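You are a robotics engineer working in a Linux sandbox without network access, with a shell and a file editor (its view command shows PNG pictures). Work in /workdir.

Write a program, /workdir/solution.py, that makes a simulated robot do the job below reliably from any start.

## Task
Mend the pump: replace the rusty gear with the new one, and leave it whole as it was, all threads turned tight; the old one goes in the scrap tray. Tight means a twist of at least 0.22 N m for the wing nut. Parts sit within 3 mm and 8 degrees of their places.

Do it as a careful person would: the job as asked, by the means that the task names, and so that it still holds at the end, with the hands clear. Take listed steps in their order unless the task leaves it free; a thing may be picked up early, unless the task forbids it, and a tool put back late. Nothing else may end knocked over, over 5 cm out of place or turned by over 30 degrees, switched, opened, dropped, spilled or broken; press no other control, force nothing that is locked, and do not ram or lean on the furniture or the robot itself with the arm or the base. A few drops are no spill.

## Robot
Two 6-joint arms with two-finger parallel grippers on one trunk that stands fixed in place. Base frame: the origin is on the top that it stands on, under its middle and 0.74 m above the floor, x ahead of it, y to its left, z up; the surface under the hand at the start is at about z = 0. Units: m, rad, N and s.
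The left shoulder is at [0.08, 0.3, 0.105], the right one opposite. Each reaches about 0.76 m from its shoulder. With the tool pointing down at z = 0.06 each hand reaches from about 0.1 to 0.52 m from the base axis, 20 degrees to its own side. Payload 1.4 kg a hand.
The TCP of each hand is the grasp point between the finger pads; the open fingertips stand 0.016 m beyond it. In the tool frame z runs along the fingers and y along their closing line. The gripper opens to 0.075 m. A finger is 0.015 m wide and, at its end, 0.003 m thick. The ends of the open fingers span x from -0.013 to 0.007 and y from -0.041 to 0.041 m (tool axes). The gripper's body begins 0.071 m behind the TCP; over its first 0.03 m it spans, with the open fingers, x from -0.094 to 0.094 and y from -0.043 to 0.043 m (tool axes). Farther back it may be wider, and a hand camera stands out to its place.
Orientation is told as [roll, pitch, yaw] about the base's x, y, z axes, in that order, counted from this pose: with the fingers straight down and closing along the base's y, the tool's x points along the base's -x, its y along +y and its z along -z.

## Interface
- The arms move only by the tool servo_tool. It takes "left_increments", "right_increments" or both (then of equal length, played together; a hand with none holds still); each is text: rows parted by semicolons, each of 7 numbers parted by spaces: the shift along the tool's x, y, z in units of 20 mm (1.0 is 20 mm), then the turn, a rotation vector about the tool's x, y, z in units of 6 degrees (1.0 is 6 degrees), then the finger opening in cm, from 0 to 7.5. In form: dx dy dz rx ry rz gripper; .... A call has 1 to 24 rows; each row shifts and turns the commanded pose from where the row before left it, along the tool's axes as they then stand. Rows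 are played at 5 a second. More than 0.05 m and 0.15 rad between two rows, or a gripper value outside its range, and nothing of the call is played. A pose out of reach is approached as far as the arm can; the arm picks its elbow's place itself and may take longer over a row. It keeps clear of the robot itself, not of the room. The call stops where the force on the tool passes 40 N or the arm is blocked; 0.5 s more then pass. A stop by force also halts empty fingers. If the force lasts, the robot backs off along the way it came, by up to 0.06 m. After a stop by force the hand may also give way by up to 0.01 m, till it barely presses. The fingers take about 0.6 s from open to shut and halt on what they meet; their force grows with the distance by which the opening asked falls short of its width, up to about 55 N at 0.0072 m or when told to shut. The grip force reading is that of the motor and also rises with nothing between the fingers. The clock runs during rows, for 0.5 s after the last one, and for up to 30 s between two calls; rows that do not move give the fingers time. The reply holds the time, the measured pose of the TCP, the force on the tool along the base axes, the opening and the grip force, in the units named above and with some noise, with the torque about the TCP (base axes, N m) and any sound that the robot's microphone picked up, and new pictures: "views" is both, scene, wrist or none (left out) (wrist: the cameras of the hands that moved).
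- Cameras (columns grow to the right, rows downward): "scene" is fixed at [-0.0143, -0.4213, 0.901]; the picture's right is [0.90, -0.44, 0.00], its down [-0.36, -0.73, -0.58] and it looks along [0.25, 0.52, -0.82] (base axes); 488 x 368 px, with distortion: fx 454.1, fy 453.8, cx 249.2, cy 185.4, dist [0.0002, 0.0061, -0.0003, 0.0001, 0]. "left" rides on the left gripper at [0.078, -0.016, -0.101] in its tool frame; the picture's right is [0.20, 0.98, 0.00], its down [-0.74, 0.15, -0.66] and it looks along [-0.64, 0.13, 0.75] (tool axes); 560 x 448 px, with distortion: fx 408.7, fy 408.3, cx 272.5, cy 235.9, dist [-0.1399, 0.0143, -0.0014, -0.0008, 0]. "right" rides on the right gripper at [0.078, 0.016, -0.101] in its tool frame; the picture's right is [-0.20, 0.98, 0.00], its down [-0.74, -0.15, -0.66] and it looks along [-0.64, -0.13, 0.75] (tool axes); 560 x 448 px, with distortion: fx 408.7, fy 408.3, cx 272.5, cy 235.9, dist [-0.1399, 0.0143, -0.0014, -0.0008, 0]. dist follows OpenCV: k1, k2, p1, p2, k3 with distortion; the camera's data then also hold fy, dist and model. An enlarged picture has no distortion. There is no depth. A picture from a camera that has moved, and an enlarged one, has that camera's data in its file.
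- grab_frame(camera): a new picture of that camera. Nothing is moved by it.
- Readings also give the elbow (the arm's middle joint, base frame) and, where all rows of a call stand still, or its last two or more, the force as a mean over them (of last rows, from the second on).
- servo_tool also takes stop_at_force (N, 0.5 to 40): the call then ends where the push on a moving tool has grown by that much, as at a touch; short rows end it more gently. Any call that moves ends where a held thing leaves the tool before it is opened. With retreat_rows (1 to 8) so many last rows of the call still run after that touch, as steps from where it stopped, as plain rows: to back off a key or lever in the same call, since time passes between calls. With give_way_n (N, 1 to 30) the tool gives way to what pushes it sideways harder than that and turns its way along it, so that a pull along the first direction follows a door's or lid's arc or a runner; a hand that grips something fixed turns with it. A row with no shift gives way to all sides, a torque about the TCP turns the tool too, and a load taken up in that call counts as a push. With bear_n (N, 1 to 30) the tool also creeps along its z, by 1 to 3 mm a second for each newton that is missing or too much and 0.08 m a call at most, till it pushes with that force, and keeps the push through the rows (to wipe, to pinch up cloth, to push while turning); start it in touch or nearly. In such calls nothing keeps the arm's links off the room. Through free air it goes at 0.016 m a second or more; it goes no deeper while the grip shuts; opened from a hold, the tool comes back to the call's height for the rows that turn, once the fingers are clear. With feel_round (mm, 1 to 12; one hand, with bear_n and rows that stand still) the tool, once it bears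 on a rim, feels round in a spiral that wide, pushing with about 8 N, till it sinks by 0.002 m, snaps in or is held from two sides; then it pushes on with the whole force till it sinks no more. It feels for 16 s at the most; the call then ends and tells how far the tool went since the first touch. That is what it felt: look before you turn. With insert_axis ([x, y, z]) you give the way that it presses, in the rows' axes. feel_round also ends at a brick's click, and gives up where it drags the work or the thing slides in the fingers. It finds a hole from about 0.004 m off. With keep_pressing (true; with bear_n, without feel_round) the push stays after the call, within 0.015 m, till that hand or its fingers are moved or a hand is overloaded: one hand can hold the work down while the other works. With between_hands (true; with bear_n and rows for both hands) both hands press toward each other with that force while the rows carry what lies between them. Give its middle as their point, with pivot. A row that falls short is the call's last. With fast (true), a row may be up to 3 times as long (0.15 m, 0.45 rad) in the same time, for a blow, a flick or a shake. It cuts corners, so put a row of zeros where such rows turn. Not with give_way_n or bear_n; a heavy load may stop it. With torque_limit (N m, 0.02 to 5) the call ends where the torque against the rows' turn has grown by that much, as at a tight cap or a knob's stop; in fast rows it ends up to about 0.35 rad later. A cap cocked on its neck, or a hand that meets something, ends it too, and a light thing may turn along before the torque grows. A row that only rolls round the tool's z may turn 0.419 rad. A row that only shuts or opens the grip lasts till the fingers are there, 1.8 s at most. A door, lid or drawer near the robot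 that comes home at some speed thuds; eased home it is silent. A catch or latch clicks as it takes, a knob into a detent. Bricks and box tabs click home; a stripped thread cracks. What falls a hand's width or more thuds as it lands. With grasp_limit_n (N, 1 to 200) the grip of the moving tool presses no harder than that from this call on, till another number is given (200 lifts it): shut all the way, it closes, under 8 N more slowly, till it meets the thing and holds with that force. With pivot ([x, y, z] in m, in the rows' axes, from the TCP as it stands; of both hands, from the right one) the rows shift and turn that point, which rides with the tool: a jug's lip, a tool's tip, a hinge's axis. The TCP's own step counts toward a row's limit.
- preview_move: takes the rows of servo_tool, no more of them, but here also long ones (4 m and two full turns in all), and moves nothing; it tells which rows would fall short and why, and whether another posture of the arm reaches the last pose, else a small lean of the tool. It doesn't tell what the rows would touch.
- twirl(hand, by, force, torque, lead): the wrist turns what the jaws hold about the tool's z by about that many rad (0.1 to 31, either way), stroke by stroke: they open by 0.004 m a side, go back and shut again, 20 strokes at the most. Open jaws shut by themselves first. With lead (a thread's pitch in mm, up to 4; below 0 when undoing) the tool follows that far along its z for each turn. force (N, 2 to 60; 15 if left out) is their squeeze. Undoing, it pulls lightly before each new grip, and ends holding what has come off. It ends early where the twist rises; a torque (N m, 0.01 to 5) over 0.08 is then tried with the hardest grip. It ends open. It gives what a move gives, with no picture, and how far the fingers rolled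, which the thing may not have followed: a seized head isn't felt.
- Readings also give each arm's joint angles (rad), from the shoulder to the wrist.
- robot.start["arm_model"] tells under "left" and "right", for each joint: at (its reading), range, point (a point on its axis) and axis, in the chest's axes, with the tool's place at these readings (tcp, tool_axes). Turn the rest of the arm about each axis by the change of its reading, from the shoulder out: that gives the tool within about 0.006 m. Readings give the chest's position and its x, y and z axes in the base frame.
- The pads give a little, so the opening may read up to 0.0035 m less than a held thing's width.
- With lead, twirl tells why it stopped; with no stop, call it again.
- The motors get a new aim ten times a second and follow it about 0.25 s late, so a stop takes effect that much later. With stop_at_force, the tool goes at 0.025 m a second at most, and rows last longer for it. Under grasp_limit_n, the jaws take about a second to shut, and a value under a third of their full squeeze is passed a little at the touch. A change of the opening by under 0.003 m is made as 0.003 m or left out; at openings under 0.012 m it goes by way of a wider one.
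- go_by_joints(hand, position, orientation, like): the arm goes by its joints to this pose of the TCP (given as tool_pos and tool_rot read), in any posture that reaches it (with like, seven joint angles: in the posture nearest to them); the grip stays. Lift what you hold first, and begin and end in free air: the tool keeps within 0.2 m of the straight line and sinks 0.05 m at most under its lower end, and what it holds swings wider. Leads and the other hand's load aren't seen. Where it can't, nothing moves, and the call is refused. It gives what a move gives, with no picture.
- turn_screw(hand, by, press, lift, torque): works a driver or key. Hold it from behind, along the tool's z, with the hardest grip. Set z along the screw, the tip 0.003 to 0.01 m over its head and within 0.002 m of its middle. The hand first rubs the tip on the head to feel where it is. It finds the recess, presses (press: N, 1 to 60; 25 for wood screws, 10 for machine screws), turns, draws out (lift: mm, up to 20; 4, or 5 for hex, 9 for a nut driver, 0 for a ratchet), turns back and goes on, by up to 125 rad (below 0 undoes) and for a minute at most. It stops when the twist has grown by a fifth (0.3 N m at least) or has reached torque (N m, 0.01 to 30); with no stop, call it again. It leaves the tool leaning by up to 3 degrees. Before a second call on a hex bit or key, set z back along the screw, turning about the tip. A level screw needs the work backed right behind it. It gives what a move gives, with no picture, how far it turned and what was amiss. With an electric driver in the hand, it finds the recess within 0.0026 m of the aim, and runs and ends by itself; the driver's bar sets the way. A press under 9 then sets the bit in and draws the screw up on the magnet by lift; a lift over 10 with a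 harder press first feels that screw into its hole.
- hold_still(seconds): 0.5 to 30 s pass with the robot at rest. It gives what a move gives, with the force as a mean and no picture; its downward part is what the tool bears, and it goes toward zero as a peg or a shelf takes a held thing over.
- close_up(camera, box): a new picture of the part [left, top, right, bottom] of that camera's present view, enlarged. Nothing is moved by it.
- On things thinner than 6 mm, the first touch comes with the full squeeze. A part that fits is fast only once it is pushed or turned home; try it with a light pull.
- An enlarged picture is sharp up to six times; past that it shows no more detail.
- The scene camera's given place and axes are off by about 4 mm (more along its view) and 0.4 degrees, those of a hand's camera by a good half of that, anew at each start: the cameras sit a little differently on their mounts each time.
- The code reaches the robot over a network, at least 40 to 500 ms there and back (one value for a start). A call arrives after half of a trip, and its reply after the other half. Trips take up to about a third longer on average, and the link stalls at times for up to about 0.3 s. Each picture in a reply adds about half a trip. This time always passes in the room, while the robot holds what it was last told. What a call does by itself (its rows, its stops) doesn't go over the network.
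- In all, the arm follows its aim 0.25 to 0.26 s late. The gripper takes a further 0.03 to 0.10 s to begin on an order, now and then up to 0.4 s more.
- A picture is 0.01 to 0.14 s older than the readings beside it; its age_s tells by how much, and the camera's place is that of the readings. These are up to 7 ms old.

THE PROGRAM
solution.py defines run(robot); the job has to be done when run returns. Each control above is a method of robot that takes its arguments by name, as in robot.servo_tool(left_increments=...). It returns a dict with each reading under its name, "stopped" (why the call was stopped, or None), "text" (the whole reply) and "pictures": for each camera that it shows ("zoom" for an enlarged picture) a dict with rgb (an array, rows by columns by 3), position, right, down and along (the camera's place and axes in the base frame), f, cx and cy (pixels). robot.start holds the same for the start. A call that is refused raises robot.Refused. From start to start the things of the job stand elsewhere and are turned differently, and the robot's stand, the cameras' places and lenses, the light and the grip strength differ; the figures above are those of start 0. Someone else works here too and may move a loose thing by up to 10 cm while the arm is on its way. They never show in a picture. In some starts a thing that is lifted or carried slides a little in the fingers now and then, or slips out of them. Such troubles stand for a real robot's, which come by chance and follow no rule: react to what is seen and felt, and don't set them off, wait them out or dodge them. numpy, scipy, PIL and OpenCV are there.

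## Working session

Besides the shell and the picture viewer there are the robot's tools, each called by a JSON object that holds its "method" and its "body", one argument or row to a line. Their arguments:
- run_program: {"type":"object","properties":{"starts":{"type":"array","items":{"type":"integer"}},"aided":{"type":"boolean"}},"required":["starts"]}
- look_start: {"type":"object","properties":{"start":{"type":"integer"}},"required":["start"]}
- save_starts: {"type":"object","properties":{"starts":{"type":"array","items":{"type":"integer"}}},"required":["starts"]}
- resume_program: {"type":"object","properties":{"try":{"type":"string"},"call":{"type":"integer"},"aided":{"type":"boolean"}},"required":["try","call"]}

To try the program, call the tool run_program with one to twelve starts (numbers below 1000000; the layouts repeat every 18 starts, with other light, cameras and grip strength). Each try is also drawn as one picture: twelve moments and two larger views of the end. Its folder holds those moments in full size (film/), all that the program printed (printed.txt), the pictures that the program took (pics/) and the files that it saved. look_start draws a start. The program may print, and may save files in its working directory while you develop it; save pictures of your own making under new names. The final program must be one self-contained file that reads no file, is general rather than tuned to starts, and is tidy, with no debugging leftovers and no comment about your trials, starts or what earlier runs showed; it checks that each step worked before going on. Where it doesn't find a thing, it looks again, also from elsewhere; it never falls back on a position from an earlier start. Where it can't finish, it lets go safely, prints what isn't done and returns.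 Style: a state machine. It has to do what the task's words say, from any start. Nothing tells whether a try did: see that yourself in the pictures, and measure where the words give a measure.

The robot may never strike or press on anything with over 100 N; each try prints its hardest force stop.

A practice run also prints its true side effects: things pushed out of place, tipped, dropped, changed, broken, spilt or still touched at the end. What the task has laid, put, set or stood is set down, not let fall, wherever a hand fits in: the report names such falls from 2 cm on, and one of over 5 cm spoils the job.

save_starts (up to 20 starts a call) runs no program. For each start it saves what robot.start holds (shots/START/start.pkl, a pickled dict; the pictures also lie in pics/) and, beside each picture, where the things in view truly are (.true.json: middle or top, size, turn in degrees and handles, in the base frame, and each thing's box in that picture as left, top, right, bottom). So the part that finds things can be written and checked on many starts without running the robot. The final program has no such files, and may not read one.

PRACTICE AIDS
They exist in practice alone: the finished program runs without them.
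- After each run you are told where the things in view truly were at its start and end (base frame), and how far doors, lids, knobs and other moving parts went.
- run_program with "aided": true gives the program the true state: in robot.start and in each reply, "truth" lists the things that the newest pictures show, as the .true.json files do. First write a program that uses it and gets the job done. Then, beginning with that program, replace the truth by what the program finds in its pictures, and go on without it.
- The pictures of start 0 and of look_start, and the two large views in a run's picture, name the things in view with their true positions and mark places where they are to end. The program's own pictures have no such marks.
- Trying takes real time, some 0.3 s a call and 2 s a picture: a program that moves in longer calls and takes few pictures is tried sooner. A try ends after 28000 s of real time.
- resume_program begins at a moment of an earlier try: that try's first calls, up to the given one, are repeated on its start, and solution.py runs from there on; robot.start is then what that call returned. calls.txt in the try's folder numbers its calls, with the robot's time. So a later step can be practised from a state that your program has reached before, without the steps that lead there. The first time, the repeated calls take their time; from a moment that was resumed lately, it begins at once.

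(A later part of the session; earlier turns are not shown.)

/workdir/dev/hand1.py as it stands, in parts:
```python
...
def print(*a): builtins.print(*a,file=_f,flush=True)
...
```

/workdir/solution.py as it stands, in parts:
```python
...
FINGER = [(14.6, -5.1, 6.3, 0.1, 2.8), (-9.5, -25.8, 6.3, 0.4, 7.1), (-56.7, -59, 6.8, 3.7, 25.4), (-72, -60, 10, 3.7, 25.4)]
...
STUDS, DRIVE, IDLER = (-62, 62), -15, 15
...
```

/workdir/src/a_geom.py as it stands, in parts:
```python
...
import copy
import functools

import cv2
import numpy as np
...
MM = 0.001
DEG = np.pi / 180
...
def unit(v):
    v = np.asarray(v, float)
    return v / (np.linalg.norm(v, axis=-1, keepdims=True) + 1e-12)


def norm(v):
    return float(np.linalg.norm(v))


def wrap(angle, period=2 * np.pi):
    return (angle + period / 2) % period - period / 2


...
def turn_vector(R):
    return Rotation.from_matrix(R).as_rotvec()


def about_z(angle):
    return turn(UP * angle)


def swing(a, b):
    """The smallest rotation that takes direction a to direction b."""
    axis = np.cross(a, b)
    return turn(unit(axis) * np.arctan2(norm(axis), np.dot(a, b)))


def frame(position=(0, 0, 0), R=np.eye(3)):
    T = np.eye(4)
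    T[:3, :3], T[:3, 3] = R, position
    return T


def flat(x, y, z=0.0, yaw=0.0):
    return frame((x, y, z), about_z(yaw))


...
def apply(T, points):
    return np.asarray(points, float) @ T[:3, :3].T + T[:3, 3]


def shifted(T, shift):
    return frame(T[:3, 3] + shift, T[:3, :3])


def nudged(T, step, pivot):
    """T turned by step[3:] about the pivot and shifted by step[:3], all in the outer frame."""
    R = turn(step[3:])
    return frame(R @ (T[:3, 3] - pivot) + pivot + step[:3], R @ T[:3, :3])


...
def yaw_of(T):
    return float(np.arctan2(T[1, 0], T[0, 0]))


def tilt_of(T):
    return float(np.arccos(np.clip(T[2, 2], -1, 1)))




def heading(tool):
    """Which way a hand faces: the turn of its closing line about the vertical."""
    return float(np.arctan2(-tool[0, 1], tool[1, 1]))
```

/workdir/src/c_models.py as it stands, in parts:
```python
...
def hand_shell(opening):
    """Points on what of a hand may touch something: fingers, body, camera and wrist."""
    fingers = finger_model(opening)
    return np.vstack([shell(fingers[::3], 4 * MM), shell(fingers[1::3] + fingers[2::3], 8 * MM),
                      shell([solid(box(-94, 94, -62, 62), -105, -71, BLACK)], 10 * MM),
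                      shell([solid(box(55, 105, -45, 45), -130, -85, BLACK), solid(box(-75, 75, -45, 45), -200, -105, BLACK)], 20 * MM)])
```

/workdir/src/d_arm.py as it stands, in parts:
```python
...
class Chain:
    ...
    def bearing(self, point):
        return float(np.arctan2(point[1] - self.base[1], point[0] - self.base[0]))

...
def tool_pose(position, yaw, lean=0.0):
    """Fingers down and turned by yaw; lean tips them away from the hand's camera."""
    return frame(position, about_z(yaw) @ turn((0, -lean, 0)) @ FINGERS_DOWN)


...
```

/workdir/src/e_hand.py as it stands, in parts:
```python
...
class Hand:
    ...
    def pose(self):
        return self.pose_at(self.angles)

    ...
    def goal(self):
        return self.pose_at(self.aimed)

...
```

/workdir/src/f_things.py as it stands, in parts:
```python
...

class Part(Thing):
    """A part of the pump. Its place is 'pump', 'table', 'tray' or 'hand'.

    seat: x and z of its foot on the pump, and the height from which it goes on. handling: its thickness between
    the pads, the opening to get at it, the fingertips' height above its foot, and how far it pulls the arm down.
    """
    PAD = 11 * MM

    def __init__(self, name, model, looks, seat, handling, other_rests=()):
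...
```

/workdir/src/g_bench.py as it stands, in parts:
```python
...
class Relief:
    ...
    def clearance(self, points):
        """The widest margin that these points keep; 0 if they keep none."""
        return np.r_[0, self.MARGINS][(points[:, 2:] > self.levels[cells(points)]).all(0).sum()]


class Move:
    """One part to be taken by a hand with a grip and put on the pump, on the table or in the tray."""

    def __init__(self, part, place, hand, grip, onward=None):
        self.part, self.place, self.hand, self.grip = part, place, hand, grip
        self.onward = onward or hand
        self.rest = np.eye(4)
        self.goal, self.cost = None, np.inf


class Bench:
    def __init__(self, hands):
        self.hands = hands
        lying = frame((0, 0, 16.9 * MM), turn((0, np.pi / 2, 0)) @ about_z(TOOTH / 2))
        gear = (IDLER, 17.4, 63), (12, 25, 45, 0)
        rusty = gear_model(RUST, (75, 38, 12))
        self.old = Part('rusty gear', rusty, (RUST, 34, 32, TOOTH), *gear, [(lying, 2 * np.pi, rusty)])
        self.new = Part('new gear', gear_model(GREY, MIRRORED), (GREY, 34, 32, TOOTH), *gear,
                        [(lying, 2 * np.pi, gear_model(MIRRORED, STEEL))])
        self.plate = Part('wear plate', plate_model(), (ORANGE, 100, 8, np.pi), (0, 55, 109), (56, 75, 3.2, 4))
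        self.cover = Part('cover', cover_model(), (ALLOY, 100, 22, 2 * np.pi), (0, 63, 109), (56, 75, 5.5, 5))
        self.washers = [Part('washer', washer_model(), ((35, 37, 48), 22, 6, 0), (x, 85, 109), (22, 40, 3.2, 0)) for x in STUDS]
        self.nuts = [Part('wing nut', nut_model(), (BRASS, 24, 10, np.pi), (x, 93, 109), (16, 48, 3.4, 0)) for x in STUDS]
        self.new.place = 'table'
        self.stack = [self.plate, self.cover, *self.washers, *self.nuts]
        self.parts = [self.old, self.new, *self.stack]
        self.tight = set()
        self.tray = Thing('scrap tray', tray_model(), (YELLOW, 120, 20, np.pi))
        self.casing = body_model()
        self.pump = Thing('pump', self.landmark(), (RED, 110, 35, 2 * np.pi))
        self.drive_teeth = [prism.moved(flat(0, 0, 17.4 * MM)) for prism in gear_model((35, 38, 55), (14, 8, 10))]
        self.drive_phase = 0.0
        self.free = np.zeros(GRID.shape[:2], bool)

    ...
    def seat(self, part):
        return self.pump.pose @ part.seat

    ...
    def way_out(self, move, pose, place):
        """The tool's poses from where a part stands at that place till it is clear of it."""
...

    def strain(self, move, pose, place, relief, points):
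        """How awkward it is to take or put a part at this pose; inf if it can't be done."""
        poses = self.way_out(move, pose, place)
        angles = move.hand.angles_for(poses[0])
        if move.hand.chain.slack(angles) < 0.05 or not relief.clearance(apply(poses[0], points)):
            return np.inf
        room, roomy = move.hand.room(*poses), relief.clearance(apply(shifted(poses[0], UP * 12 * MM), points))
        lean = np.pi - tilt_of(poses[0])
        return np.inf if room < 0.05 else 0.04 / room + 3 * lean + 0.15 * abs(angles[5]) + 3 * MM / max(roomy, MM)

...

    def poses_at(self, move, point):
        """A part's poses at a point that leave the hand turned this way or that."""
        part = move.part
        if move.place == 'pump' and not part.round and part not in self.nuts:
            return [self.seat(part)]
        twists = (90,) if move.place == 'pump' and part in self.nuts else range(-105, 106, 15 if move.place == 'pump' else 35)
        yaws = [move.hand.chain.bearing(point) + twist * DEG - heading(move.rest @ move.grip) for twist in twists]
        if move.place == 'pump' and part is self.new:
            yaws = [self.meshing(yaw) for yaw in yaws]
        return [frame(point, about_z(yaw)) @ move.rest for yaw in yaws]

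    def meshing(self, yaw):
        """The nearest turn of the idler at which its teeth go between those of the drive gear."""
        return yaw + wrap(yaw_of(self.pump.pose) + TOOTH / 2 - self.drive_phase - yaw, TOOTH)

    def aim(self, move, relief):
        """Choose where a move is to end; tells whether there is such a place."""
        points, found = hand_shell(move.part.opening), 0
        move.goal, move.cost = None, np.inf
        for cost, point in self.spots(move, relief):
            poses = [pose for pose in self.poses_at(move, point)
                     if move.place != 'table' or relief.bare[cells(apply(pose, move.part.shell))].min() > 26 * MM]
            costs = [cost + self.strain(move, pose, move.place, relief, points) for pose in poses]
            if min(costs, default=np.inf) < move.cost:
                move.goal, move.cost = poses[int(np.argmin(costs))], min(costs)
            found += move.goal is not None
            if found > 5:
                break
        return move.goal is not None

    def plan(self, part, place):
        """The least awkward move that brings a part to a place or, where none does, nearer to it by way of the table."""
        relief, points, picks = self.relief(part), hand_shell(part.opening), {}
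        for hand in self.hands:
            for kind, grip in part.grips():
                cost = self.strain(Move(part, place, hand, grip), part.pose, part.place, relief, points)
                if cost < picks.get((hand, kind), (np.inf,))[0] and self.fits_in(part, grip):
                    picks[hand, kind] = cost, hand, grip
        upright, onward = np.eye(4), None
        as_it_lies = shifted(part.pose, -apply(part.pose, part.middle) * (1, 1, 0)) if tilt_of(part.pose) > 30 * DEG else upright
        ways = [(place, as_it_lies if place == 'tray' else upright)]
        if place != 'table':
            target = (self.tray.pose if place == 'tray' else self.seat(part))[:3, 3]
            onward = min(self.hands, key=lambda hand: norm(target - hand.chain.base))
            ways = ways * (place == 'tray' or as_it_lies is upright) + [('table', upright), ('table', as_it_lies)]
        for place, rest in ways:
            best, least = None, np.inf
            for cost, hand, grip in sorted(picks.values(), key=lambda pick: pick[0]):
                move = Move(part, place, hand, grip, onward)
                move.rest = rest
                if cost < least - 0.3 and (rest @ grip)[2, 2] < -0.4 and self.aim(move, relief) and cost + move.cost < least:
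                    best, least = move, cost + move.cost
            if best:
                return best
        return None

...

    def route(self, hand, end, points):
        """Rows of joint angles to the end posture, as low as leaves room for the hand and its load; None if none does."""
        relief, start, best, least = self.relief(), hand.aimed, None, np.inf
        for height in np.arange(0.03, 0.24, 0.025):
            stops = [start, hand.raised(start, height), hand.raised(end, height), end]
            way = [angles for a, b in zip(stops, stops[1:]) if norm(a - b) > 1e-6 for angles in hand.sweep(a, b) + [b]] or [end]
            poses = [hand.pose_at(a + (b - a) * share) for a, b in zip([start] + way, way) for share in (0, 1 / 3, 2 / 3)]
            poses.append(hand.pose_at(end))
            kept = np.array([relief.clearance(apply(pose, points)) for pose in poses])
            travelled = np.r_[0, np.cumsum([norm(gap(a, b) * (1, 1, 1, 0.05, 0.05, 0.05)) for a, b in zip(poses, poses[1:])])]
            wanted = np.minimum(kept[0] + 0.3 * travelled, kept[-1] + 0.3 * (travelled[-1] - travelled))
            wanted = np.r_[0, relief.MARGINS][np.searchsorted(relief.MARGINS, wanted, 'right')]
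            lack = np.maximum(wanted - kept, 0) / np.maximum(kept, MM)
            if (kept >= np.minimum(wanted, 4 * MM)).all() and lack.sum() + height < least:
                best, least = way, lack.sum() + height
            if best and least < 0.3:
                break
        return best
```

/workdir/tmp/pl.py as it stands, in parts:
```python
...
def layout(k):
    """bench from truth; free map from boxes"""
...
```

```bash
cd /workdir && python3 - <<'EOF'
s=open('/workdir/src/f_things.py').read()
i=s.index("class Part(Thing)")
s=s[:i]+'''class Hold:
    """A way to grip a part, in mm: its thickness between the pads, the opening to get at it, the height on the
    part at which the pads touch, and how far the fingertips go beyond that."""

    def __init__(self, thickness, opening, height, depth=3.6):
        self.thickness, self.opening, self.height = thickness * MM, opening * MM, height * MM
        self.touch = np.array([0, 0, FINGER[0][0] - depth]) * MM
        self.shut = self.thickness - 7 * MM

    def grip(self, spin, lean):
        """The tool's pose in the part's frame."""
        height = self.height + 6 * MM * abs(np.sin(lean)) * (abs(lean) < 30 * DEG)
        return tool_pose((0, 0, height), spin, lean) @ frame(-self.touch)

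    def squared(self, grip):
        """A grip as it is once the pads have centred the part and lie flat on it."""
        touch, closing = apply(grip, self.touch), unit(grip[:3, 1] * (1, 1, 0))
        return nudged(grip, np.r_[-closing * (touch @ closing), turn_vector(swing(grip[:3, 1], closing))], touch)


class Part(Thing):
    """A part of the pump. Its place is 'pump', 'table', 'tray' or 'hand'.

    seat, in mm: x and z of its foot on the pump, and the height from which it goes on. holds: the first is for the
    upright part, the others for the lying one. sag: how far its weight pulls the arm down, in mm.
    """

    def __init__(self, name, model, looks, seat, holds, other_rests=(), sag=0):
        super().__init__(name, model, looks, other_rests)
        x, z, self.clear = np.multiply(seat, MM)
        self.seat, self.holds, self.sag = flat(x, 0, z), holds, sag * MM
        self.round = self.period < 1
        self.place = 'pump'

    @property
    def lying(self):
        return tilt_of(self.pose) > 30 * DEG

    def grips(self):
        """Holds and grips that come from above and close along a level line, each with its kind."""
        if self.lying:
            holds, spins = self.holds[1:], np.arctan2(self.pose[2, 1], self.pose[2, 0]) / DEG + np.array([0, 180])
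            leans = [sign * lean for lean in (40, 45, 50, 55, 60, 70, 80, 90) for sign in (-1, 1)]
        else:
            holds, spins = self.holds[:1], range(0, 360, 15 if self.round else 180)
            leans = (0, 3, 6, 9, 12, 16, 20, 25, -5, -10)
        for hold, spin, lean in itertools.product(holds, spins, leans):
            grip = hold.grip(spin * DEG, lean * DEG)
            if (self.pose @ grip)[2, 2] < -0.5:
                yield (hold, lean, self.round or spin), hold, grip
'''
open('/workdir/src/f_things.py','w').write(s)
s=open('/workdir/src/a_geom.py').read()
s=s.replace("import functools\n","import functools\nimport itertools\n")
open('/workdir/src/a_geom.py','w').write(s)
s=open('/workdir/src/g_bench.py').read()
s=s.replace("gear = (IDLER, 17.4, 63), (12, 25, 45, 0)","gear = (IDLER, 17.4, 63), [Hold(12, 25, 49), Hold(12, 25, 54, 6), Hold(35, 52, 29, 9)]")
s=s.replace("(56, 75, 3.2, 4))","[Hold(56, 75, 6.8)], sag=4)").replace("(56, 75, 5.5, 5))","[Hold(56, 75, 9)], sag=5)")
s=s.replace("(22, 40, 3.2, 0))","[Hold(22, 40, 6.8)])").replace("(16, 48, 3.4, 0))","[Hold(16, 48, 7)])")
s=s.replace('''    def __init__(self, part, place, hand, grip, onward=None):
        self.part, self.place, self.hand, self.grip = part, place, hand, grip
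        self.onward = onward or hand
        self.rest = np.eye(4)
''','''    def __init__(self, part, hand, hold, grip):
        self.part, self.hand, self.hold, self.grip = part, hand, hold, grip
        self.place, self.rest, self.onward = 'table', np.eye(4), hand
''')
s=s.replace("def strain(self, move, pose, place, relief, points):","def strain(self, move, pose, place, relief):")
s=s.replace("        poses = self.way_out(move, pose, place)\n","        poses, points = self.way_out(move, pose, place), hand_shell(move.hold.opening)\n")
s=s.replace("0.15 * abs(angles[5])","0.2 * angles[5] ** 2")
s=s.replace('''        points, found = hand_shell(move.part.opening), 0
        move.goal, move.cost = None, np.inf''','''        move.goal, move.cost, found = None, np.inf, 0''').replace("move.place, relief, points)","move.place, relief)")
i=s.index("    def plan(self"); j=s.index("    def route(")
s=s[:i]+'''    def picks(self, part, relief):
        """The easiest move of each kind that takes a part from where it is, with its cost."""
        picks = {}
        for hand, (kind, hold, grip) in itertools.product(self.hands, part.grips()):
            move = Move(part, hand, hold, grip)
            cost = self.strain(move, part.pose, part.place, relief)
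            if cost < picks.get((hand, kind), (np.inf,))[0]:
                points = apply(grip, hand_shell(hold.thickness + 2 * MM))
                if all(prism.clearance(points).min() > 0 for prism in part.rests[0][2]):
                    picks[hand, kind] = cost, move
        return sorted(picks.values(), key=lambda pick: pick[0])

    def plan(self, part, place):
        """The least awkward move that brings a part to a place or, where none does, nearer to it by way of the table."""
        relief, upright = self.relief(part), np.eye(4)
        picks = self.picks(part, relief)
        as_it_is = shifted(part.pose, -apply(part.pose, part.middle) * (1, 1, 0)) if part.lying else upright
        ways = [(place, as_it_is)] if place == 'tray' or not part.lying else []
        ways += [('table', upright)] + [('table', as_it_is)] * part.lying
        target = (self.tray.pose if place == 'tray' else self.seat(part))[:3, 3]
        for way, rest in ways:
            best, least = None, np.inf
            for cost, move in picks:
                move.place, move.rest = way, rest
                if way != place:
                    move.onward = min(self.hands, key=lambda hand: norm(target - hand.chain.base))
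                if cost < least - 0.3 and (rest @ move.grip)[2, 2] < -0.4 and self.aim(move, relief) and cost + move.cost < least:
                    best, least = move, cost + move.cost
            if best:
                return best
        return None

'''+s[j:]
open('/workdir/src/g_bench.py','w').write(s)
EOF
cat > tmp/pl2.py <<'EOF'
__name__='x'
exec(open('/workdir/tmp/pl.py').read())
B,tt=layout(7); part=B.new; h=B.hands[1]
for r in (.22,.28,.34):
  out=[]
  for a in range(-180,180,30):
    rest=part.rests[1][0]; part.pose=flat(.06+r*np.cos(.4),.3+r*np.sin(.4),0,.4+a*DEG)@shifted(rest,-apply(rest,part.middle)*(1,1,0))
    m=B.plan(part,'pump'); T=part.pose@m.grip; T2=m.goal@m.grip; ch=m.hand.chain
    out.append('%d:%s'%(a,'-' if tilt_of(m.goal)>1 else 't%.0f l%.0f h%.0f>%.0f c%.1f'%(m.hold.thickness*1e3,np.arctan2(m.grip[0,2]*m.grip[1,1]-m.grip[1,2]*m.grip[0,1],-m.grip[2,2])/DEG,wrap(heading(T)-ch.bearing(T[:3,3]))/DEG,wrap(heading(T2)-ch.bearing(T2[:3,3]))/DEG,m.cost)))
  print(r,*out,sep=' | ')
EOF
python3 tmp/pl2.py
```

```text
0.22 | -180:- | -150:t35 l-50 h30>104 c3.1 | -120:t12 l50 h-114>-36 c3.0 | -90:t12 l55 h-83>-36 c3.4 | -60:t12 l60 h-55>36 c3.7 | -30:t12 l60 h-27>36 c3.7 | 0:- | 30:t12 l60 h27>-36 c3.7 | 60:t12 l60 h55>-36 c3.7 | 90:t12 l45 h83>-36 c2.7 | 120:t12 l45 h113>-36 c2.7 | 150:t35 l-50 h-30>104 c3.1
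0.28 | -180:t12 l-60 h0>104 c3.7 | -150:t12 l-50 h33>104 c3.1 | -120:t12 l55 h-115>0 c3.2 | -90:t12 l60 h-85>-36 c3.6 | -60:t12 l60 h-56>-36 c3.6 | -30:- | 0:- | 30:- | 60:t12 l60 h56>-36 c3.6 | 90:t12 l50 h84>-0 c2.9 | 120:t12 l45 h115>0 c2.6 | 150:t12 l-50 h-33>104 c3.1
0.34 | -180:t12 l-50 h0>104 c3.2 | -150:t12 l-50 h32>104 c3.2 | -120:t12 l45 h-116>0 c2.6 | -90:- | -60:- | -30:- | 0:- | 30:- | 60:- | 90:t35 l50 h90>0 c2.9 | 120:t12 l50 h116>0 c2.9 | 150:t12 l-50 h-32>104 c3.2
```

```bash
cd /workdir && python3 - <<'EOF'
s=open('/workdir/src/f_things.py').read()
s=s.replace("(40, 45, 50, 55, 60, 70, 80, 90)","(50, 55, 60, 70, 80, 90)")
open('/workdir/src/f_things.py','w').write(s)
s=open('/workdir/src/g_bench.py').read()
i=s.index("    def poses_at("); j=s.index("    def meshing(")
s=s[:i]+'''    def poses_at(self, move, point):
        """A part's poses at a point that leave the hand turned this way or that."""
        part, bearing = move.part, move.hand.chain.bearing(point)
        facing = bearing - heading(move.rest @ move.grip)
        if move.place == 'table' and tilt_of(move.rest) > 30 * DEG:
            # A gear is best stood up from its side, with its long end a little toward the arm.
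            yaws = bearing + np.array([-150, -120, 120, 150]) * DEG - np.arctan2(move.rest[1, 2], move.rest[0, 2])
        elif move.place != 'pump':
            yaws = facing + np.arange(-105, 106, 35) * DEG
        elif part in self.nuts:
            yaws = [facing + np.pi / 2]
        elif part.round:
            yaws = facing + np.arange(-108, 109, 18) * DEG
            yaws = self.meshing(yaws) if part is self.new else yaws
        else:
            yaws = [yaw_of(self.pump.pose)]
        return [frame(point, about_z(yaw)) @ move.rest for yaw in yaws]

'''+s[j:]
open('/workdir/src/g_bench.py','w').write(s)
EOF
python3 tmp/pl2.py; python3 tmp/pl.py | sed 's/ l-\?0 / /g; s/ 0)/)/g'
```

```text
0.22 | -180:- | -150:t35 l-50 h30>104 c3.1 | -120:t12 l50 h-114>-36 c3.0 | -90:t12 l55 h-83>-36 c3.4 | -60:t12 l60 h-55>36 c3.7 | -30:t12 l60 h-27>36 c3.7 | 0:- | 30:t12 l60 h27>-36 c3.7 | 60:t12 l60 h55>-36 c3.7 | 90:t12 l50 h83>-36 c3.0 | 120:t12 l50 h114>-36 c3.0 | 150:t35 l-50 h-30>104 c3.1
0.28 | -180:t12 l-60 h0>104 c3.7 | -150:t12 l-50 h33>104 c3.1 | -120:t12 l55 h-115>0 c3.2 | -90:t12 l60 h-85>-36 c3.6 | -60:t12 l60 h-56>-36 c3.6 | -30:- | 0:- | 30:- | 60:t12 l60 h56>-36 c3.6 | 90:t12 l50 h84>-0 c2.9 | 120:t12 l50 h115>0 c2.9 | 150:t12 l-50 h-33>104 c3.1
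0.34 | -180:t12 l-50 h0>104 c3.2 | -150:t12 l-50 h32>104 c3.2 | -120:t12 l-60 h64>104 c3.8 | -90:- | -60:- | -30:- | 0:- | 30:- | 60:- | 90:t35 l50 h90>0 c2.9 | 120:t12 l50 h116>0 c2.9 | 150:t12 l-50 h-32>104 c3.2
0 3s win:L h-37>0(140 60) | win:L h-57>35(160 -0) | was:L h-7>35(220 -20) | was:L h3>70(280 300) | cov:L h-45>0(240 440) | wea:L h-45>-35(160 500) | rus:R l12 h24>0 | new:L h-89>-40 | wea:L h-35>-45 | cov:L h0>-45 | was:L h10>0 | was:L h-25>0 | win:L h35>90 | win:L h0>90
1 2s win:L h-49>-35(240 100) | win:L h-67>0(340 280) | was:L h71>0(180 80) | was:L h-7>0(280 280) | cov:L h-57>-35(380 340) | wea:L h-57>35(120 40) | rus:R l20 h35>0 | new:L l3 h-2>-40 | wea:L h35>-57 | cov:L h-35>-57 | was:L h0>0 | was:L h0>-72 | win:L h0>90 | win:L h-35>90
2 3s win:L h-63>0(240 120) | win:L h-86>0(340 380) | was:L h-3>0(300 80) | was:L h4>0(280 360) | cov:L h-74>0(280 440) | wea:L h-74>0(120 80) | rus:L l9 h-41>0 | new*:R l-90 h112>-30(143 -37 17) | new*:R l-60 h-33>-104(300 -100) | new:L l9 h-3>-69 | wea:L h0>-74 | cov:L h0>-74 | was:L h0>0 | was:L h0>0 | win:L h0>90 | win:L h0>90
3 3s win:L h-49>0(240 40) | win:L h-67>0(340 280) | was:L h71>-35(240 100) | was:L h-7>0(280 280) | cov:L h-57>0(160 60) | wea:L h-57>0(320 360) | rus:R l20 h35>0 | new:L h-61>-49 | wea:L h0>-57 | cov:L h0>-57 | was:L h0>0 | was:L h-35>72 | win:L h0>90 | win:L h0>90
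4 3s win:L h-56>0(240 80) | win:L h-76>0(320 320) | was:L h4>-35(240 140) | was:L h-1>0(380 320) | cov:L h-65>0(280 380) | wea:L h-65>0(140 20) | rus:L l25 h-63>0 | new:L l3 h0>-48 | wea:L h0>-65 | cov:L h0>-65 | was:L h0>0 | was:L h-35>0 | win:L h0>90 | win:L h0>90
5 3s win:L h-38>0(180 -20) | win:L h-54>0(320 220) | was:L h-68>0(120 -0) | was:L h6>0(280 280) | cov:L h-45>0(280 360) | wea:L h-45>0(220 460) | rus:R l9 h33>0 | new:L h-7>-43 | wea:L h0>-45 | cov:L h0>-45 | was:L h0>0 | was:L h0>-72 | win:L h0>90 | win:L h0>90
6 2s !!!wing nut NONE | win:L h-59>0(360 220) | was:L l6 h-14>0(220 20) | was:L h1>35(300 220) | cov:L l3 h-51>-35(220 140) | wea:L h-51>0(140 40) | rus:R l16 h39>0 | new:L h112>-43 | wea:L h0>-51 | cov:L l3 h-35>-51 | was:L h20>0 | was:L l6 h0>-18 | win:L h0>90 | !!!wing nut NONE
7 3s win:L h-49>0(240 40) | win:L h-67>0(340 280) | was:L h71>-35(240 100) | was:L h-7>0(280 280) | cov:L h-57>35(140 20) | wea:L h-57>0(320 360) | rus:R l20 h35>0 | new:L l3 h5>-40 | wea:L h0>-57 | cov:L h35>-57 | was:L h0>0 | was:L h-35>-72 | win:L h0>90 | win:L h0>90
8 3s win:L h-49>0(240 40) | win:L h-67>0(340 280) | was:L h71>-35(240 100) | was:L h-7>0(280 280) | cov:L h-57>0(160 60) | wea:L h-57>0(320 360) | rus:R l20 h35>0 | new:L h-7>-61 | wea:L h0>-57 | cov:L h0>-57 | was:L h0>0 | was:L h-35>72 | win:L h0>90 | win:L h0>90
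9 3s win:L h-37>0(140 60) | win:L h-57>0(280 260) | was:L h-7>0(160 -0) | was:L h3>-35(340 180) | cov:L h-45>0(280 340) | wea:L h-45>-35(240 440) | rus:R l12 h24>0 | new:L l3 h-2>-49 | wea:L h-35>-45 | cov:L h0>-45 | was:L h-50>0 | was:L h0>0 | win:L h0>90 | win:L h0>90
10 2s win:L h-56>0(240 80) | win:L h-76>0(320 320) | was:L h4>-35(240 140) | was:L h-1>0(380 320) | cov:L h-65>0(160 100) | wea:L h-65>0(280 380) | rus:L l16 h-48>0 | new:L h-81>-72 | wea:L h0>-65 | cov:L h0>-65 | was:L h0>0 | was:L h-35>0 | win:L h0>90 | win:L h0>90
11 2s !!!wing nut NONE | win:L h-59>0(360 220) | was:L l6 h-14>0(220 80) | was:L h1>0(300 240) | cov:L l3 h-51>0(120 80) | wea:L h-51>0(400 300) | rus:R l16 h39>0 | new:L l12 h7>-34 | wea:L h0>-51 | cov:L l3 h0>-51 | was:L h0>0 | was:L l6 h0>-18 | win:L h0>90 | !!!wing nut NONE
12 3s win:R l3 h47>-35(340 -140) | win:L h-52>0(340 180) | was:R l3 h2>0(260 -120) | was:L h-52>-35(240 100) | cov:L l6 h-45>0(320 260) | wea:L l6 h-45>0(340 380) | rus:L l6 h-44>0 | new:R h4>-119 | wea:L l6 h0>-45 | cov:L l6 h0>-45 | was:L h-35>54 | was:R l3 h0>0 | win:L h0>90 | win:R l3 h-35>90
13 4s win:L h-83>-35(180 40) | win:L h78>0(380 200) | was:L l3 h7>0(240 120) | was:L h63>35(320 200) | cov:L h88>0(320 280) | wea:L h88>0(360 380) | rus:R l9 h-9>0 | new:L l9 h-6>-60 | wea:L h0>88 | cov:L h0>88 | was:L h20>-72 | was:L l3 h0>0 | win:L h0>90 | win:L h-35>90
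14 4s win:L h-38>0(180 20) | win:L h-54>0(300 220) | was:L h-68>0(160 80) | was:L h6>0(280 280) | cov:L h-45>0(120 -20) | wea:L h-45>0(280 400) | rus:R l9 h33>0 | new:L l6 h0>-28 | wea:L h0>-45 | cov:L h0>-45 | was:L h0>0 | was:L h0>-72 | win:L h0>90 | win:L h0>90
15 3s win:L h-49>0(240 40) | win:L h-67>0(340 280) | was:L h71>-35(240 100) | was:L h-7>0(280 280) | cov:L h-57>-35(160 20) | wea:L h-57>0(320 360) | rus:R l20 h35>0 | new:L l3 h24>-40 | wea:L h0>-57 | cov:L h-35>-57 | was:L h0>0 | was:L h-35>72 | win:L h0>90 | win:L h0>90
16 3s win:L h-49>0(240 40) | win:L h-67>0(340 280) | was:L h71>-35(240 100) | was:L h-7>0(280 280) | cov:L h-57>0(320 360) | wea:L h-57>0(120 -40) | rus:R l20 h35>0 | new:L h6>-55 | wea:L h0>-57 | cov:L h0>-57 | was:L h0>0 | was:L h-35>72 | win:L h0>90 | win:L h0>90
17 3s win:L h-38>0(180 20) | win:L h-54>0(320 220) | was:L h-68>0(160 80) | was:L h6>0(380 200) | cov:L h-45>0(360 280) | wea:L h-45>0(120 -20) | rus:R l9 h33>0 | new:L l6 h1>-13 | wea:L h0>-45 | cov:L h0>-45 | was:L h0>0 | was:L h0>-72 | win:L h0>90 | win:L h0>90
```

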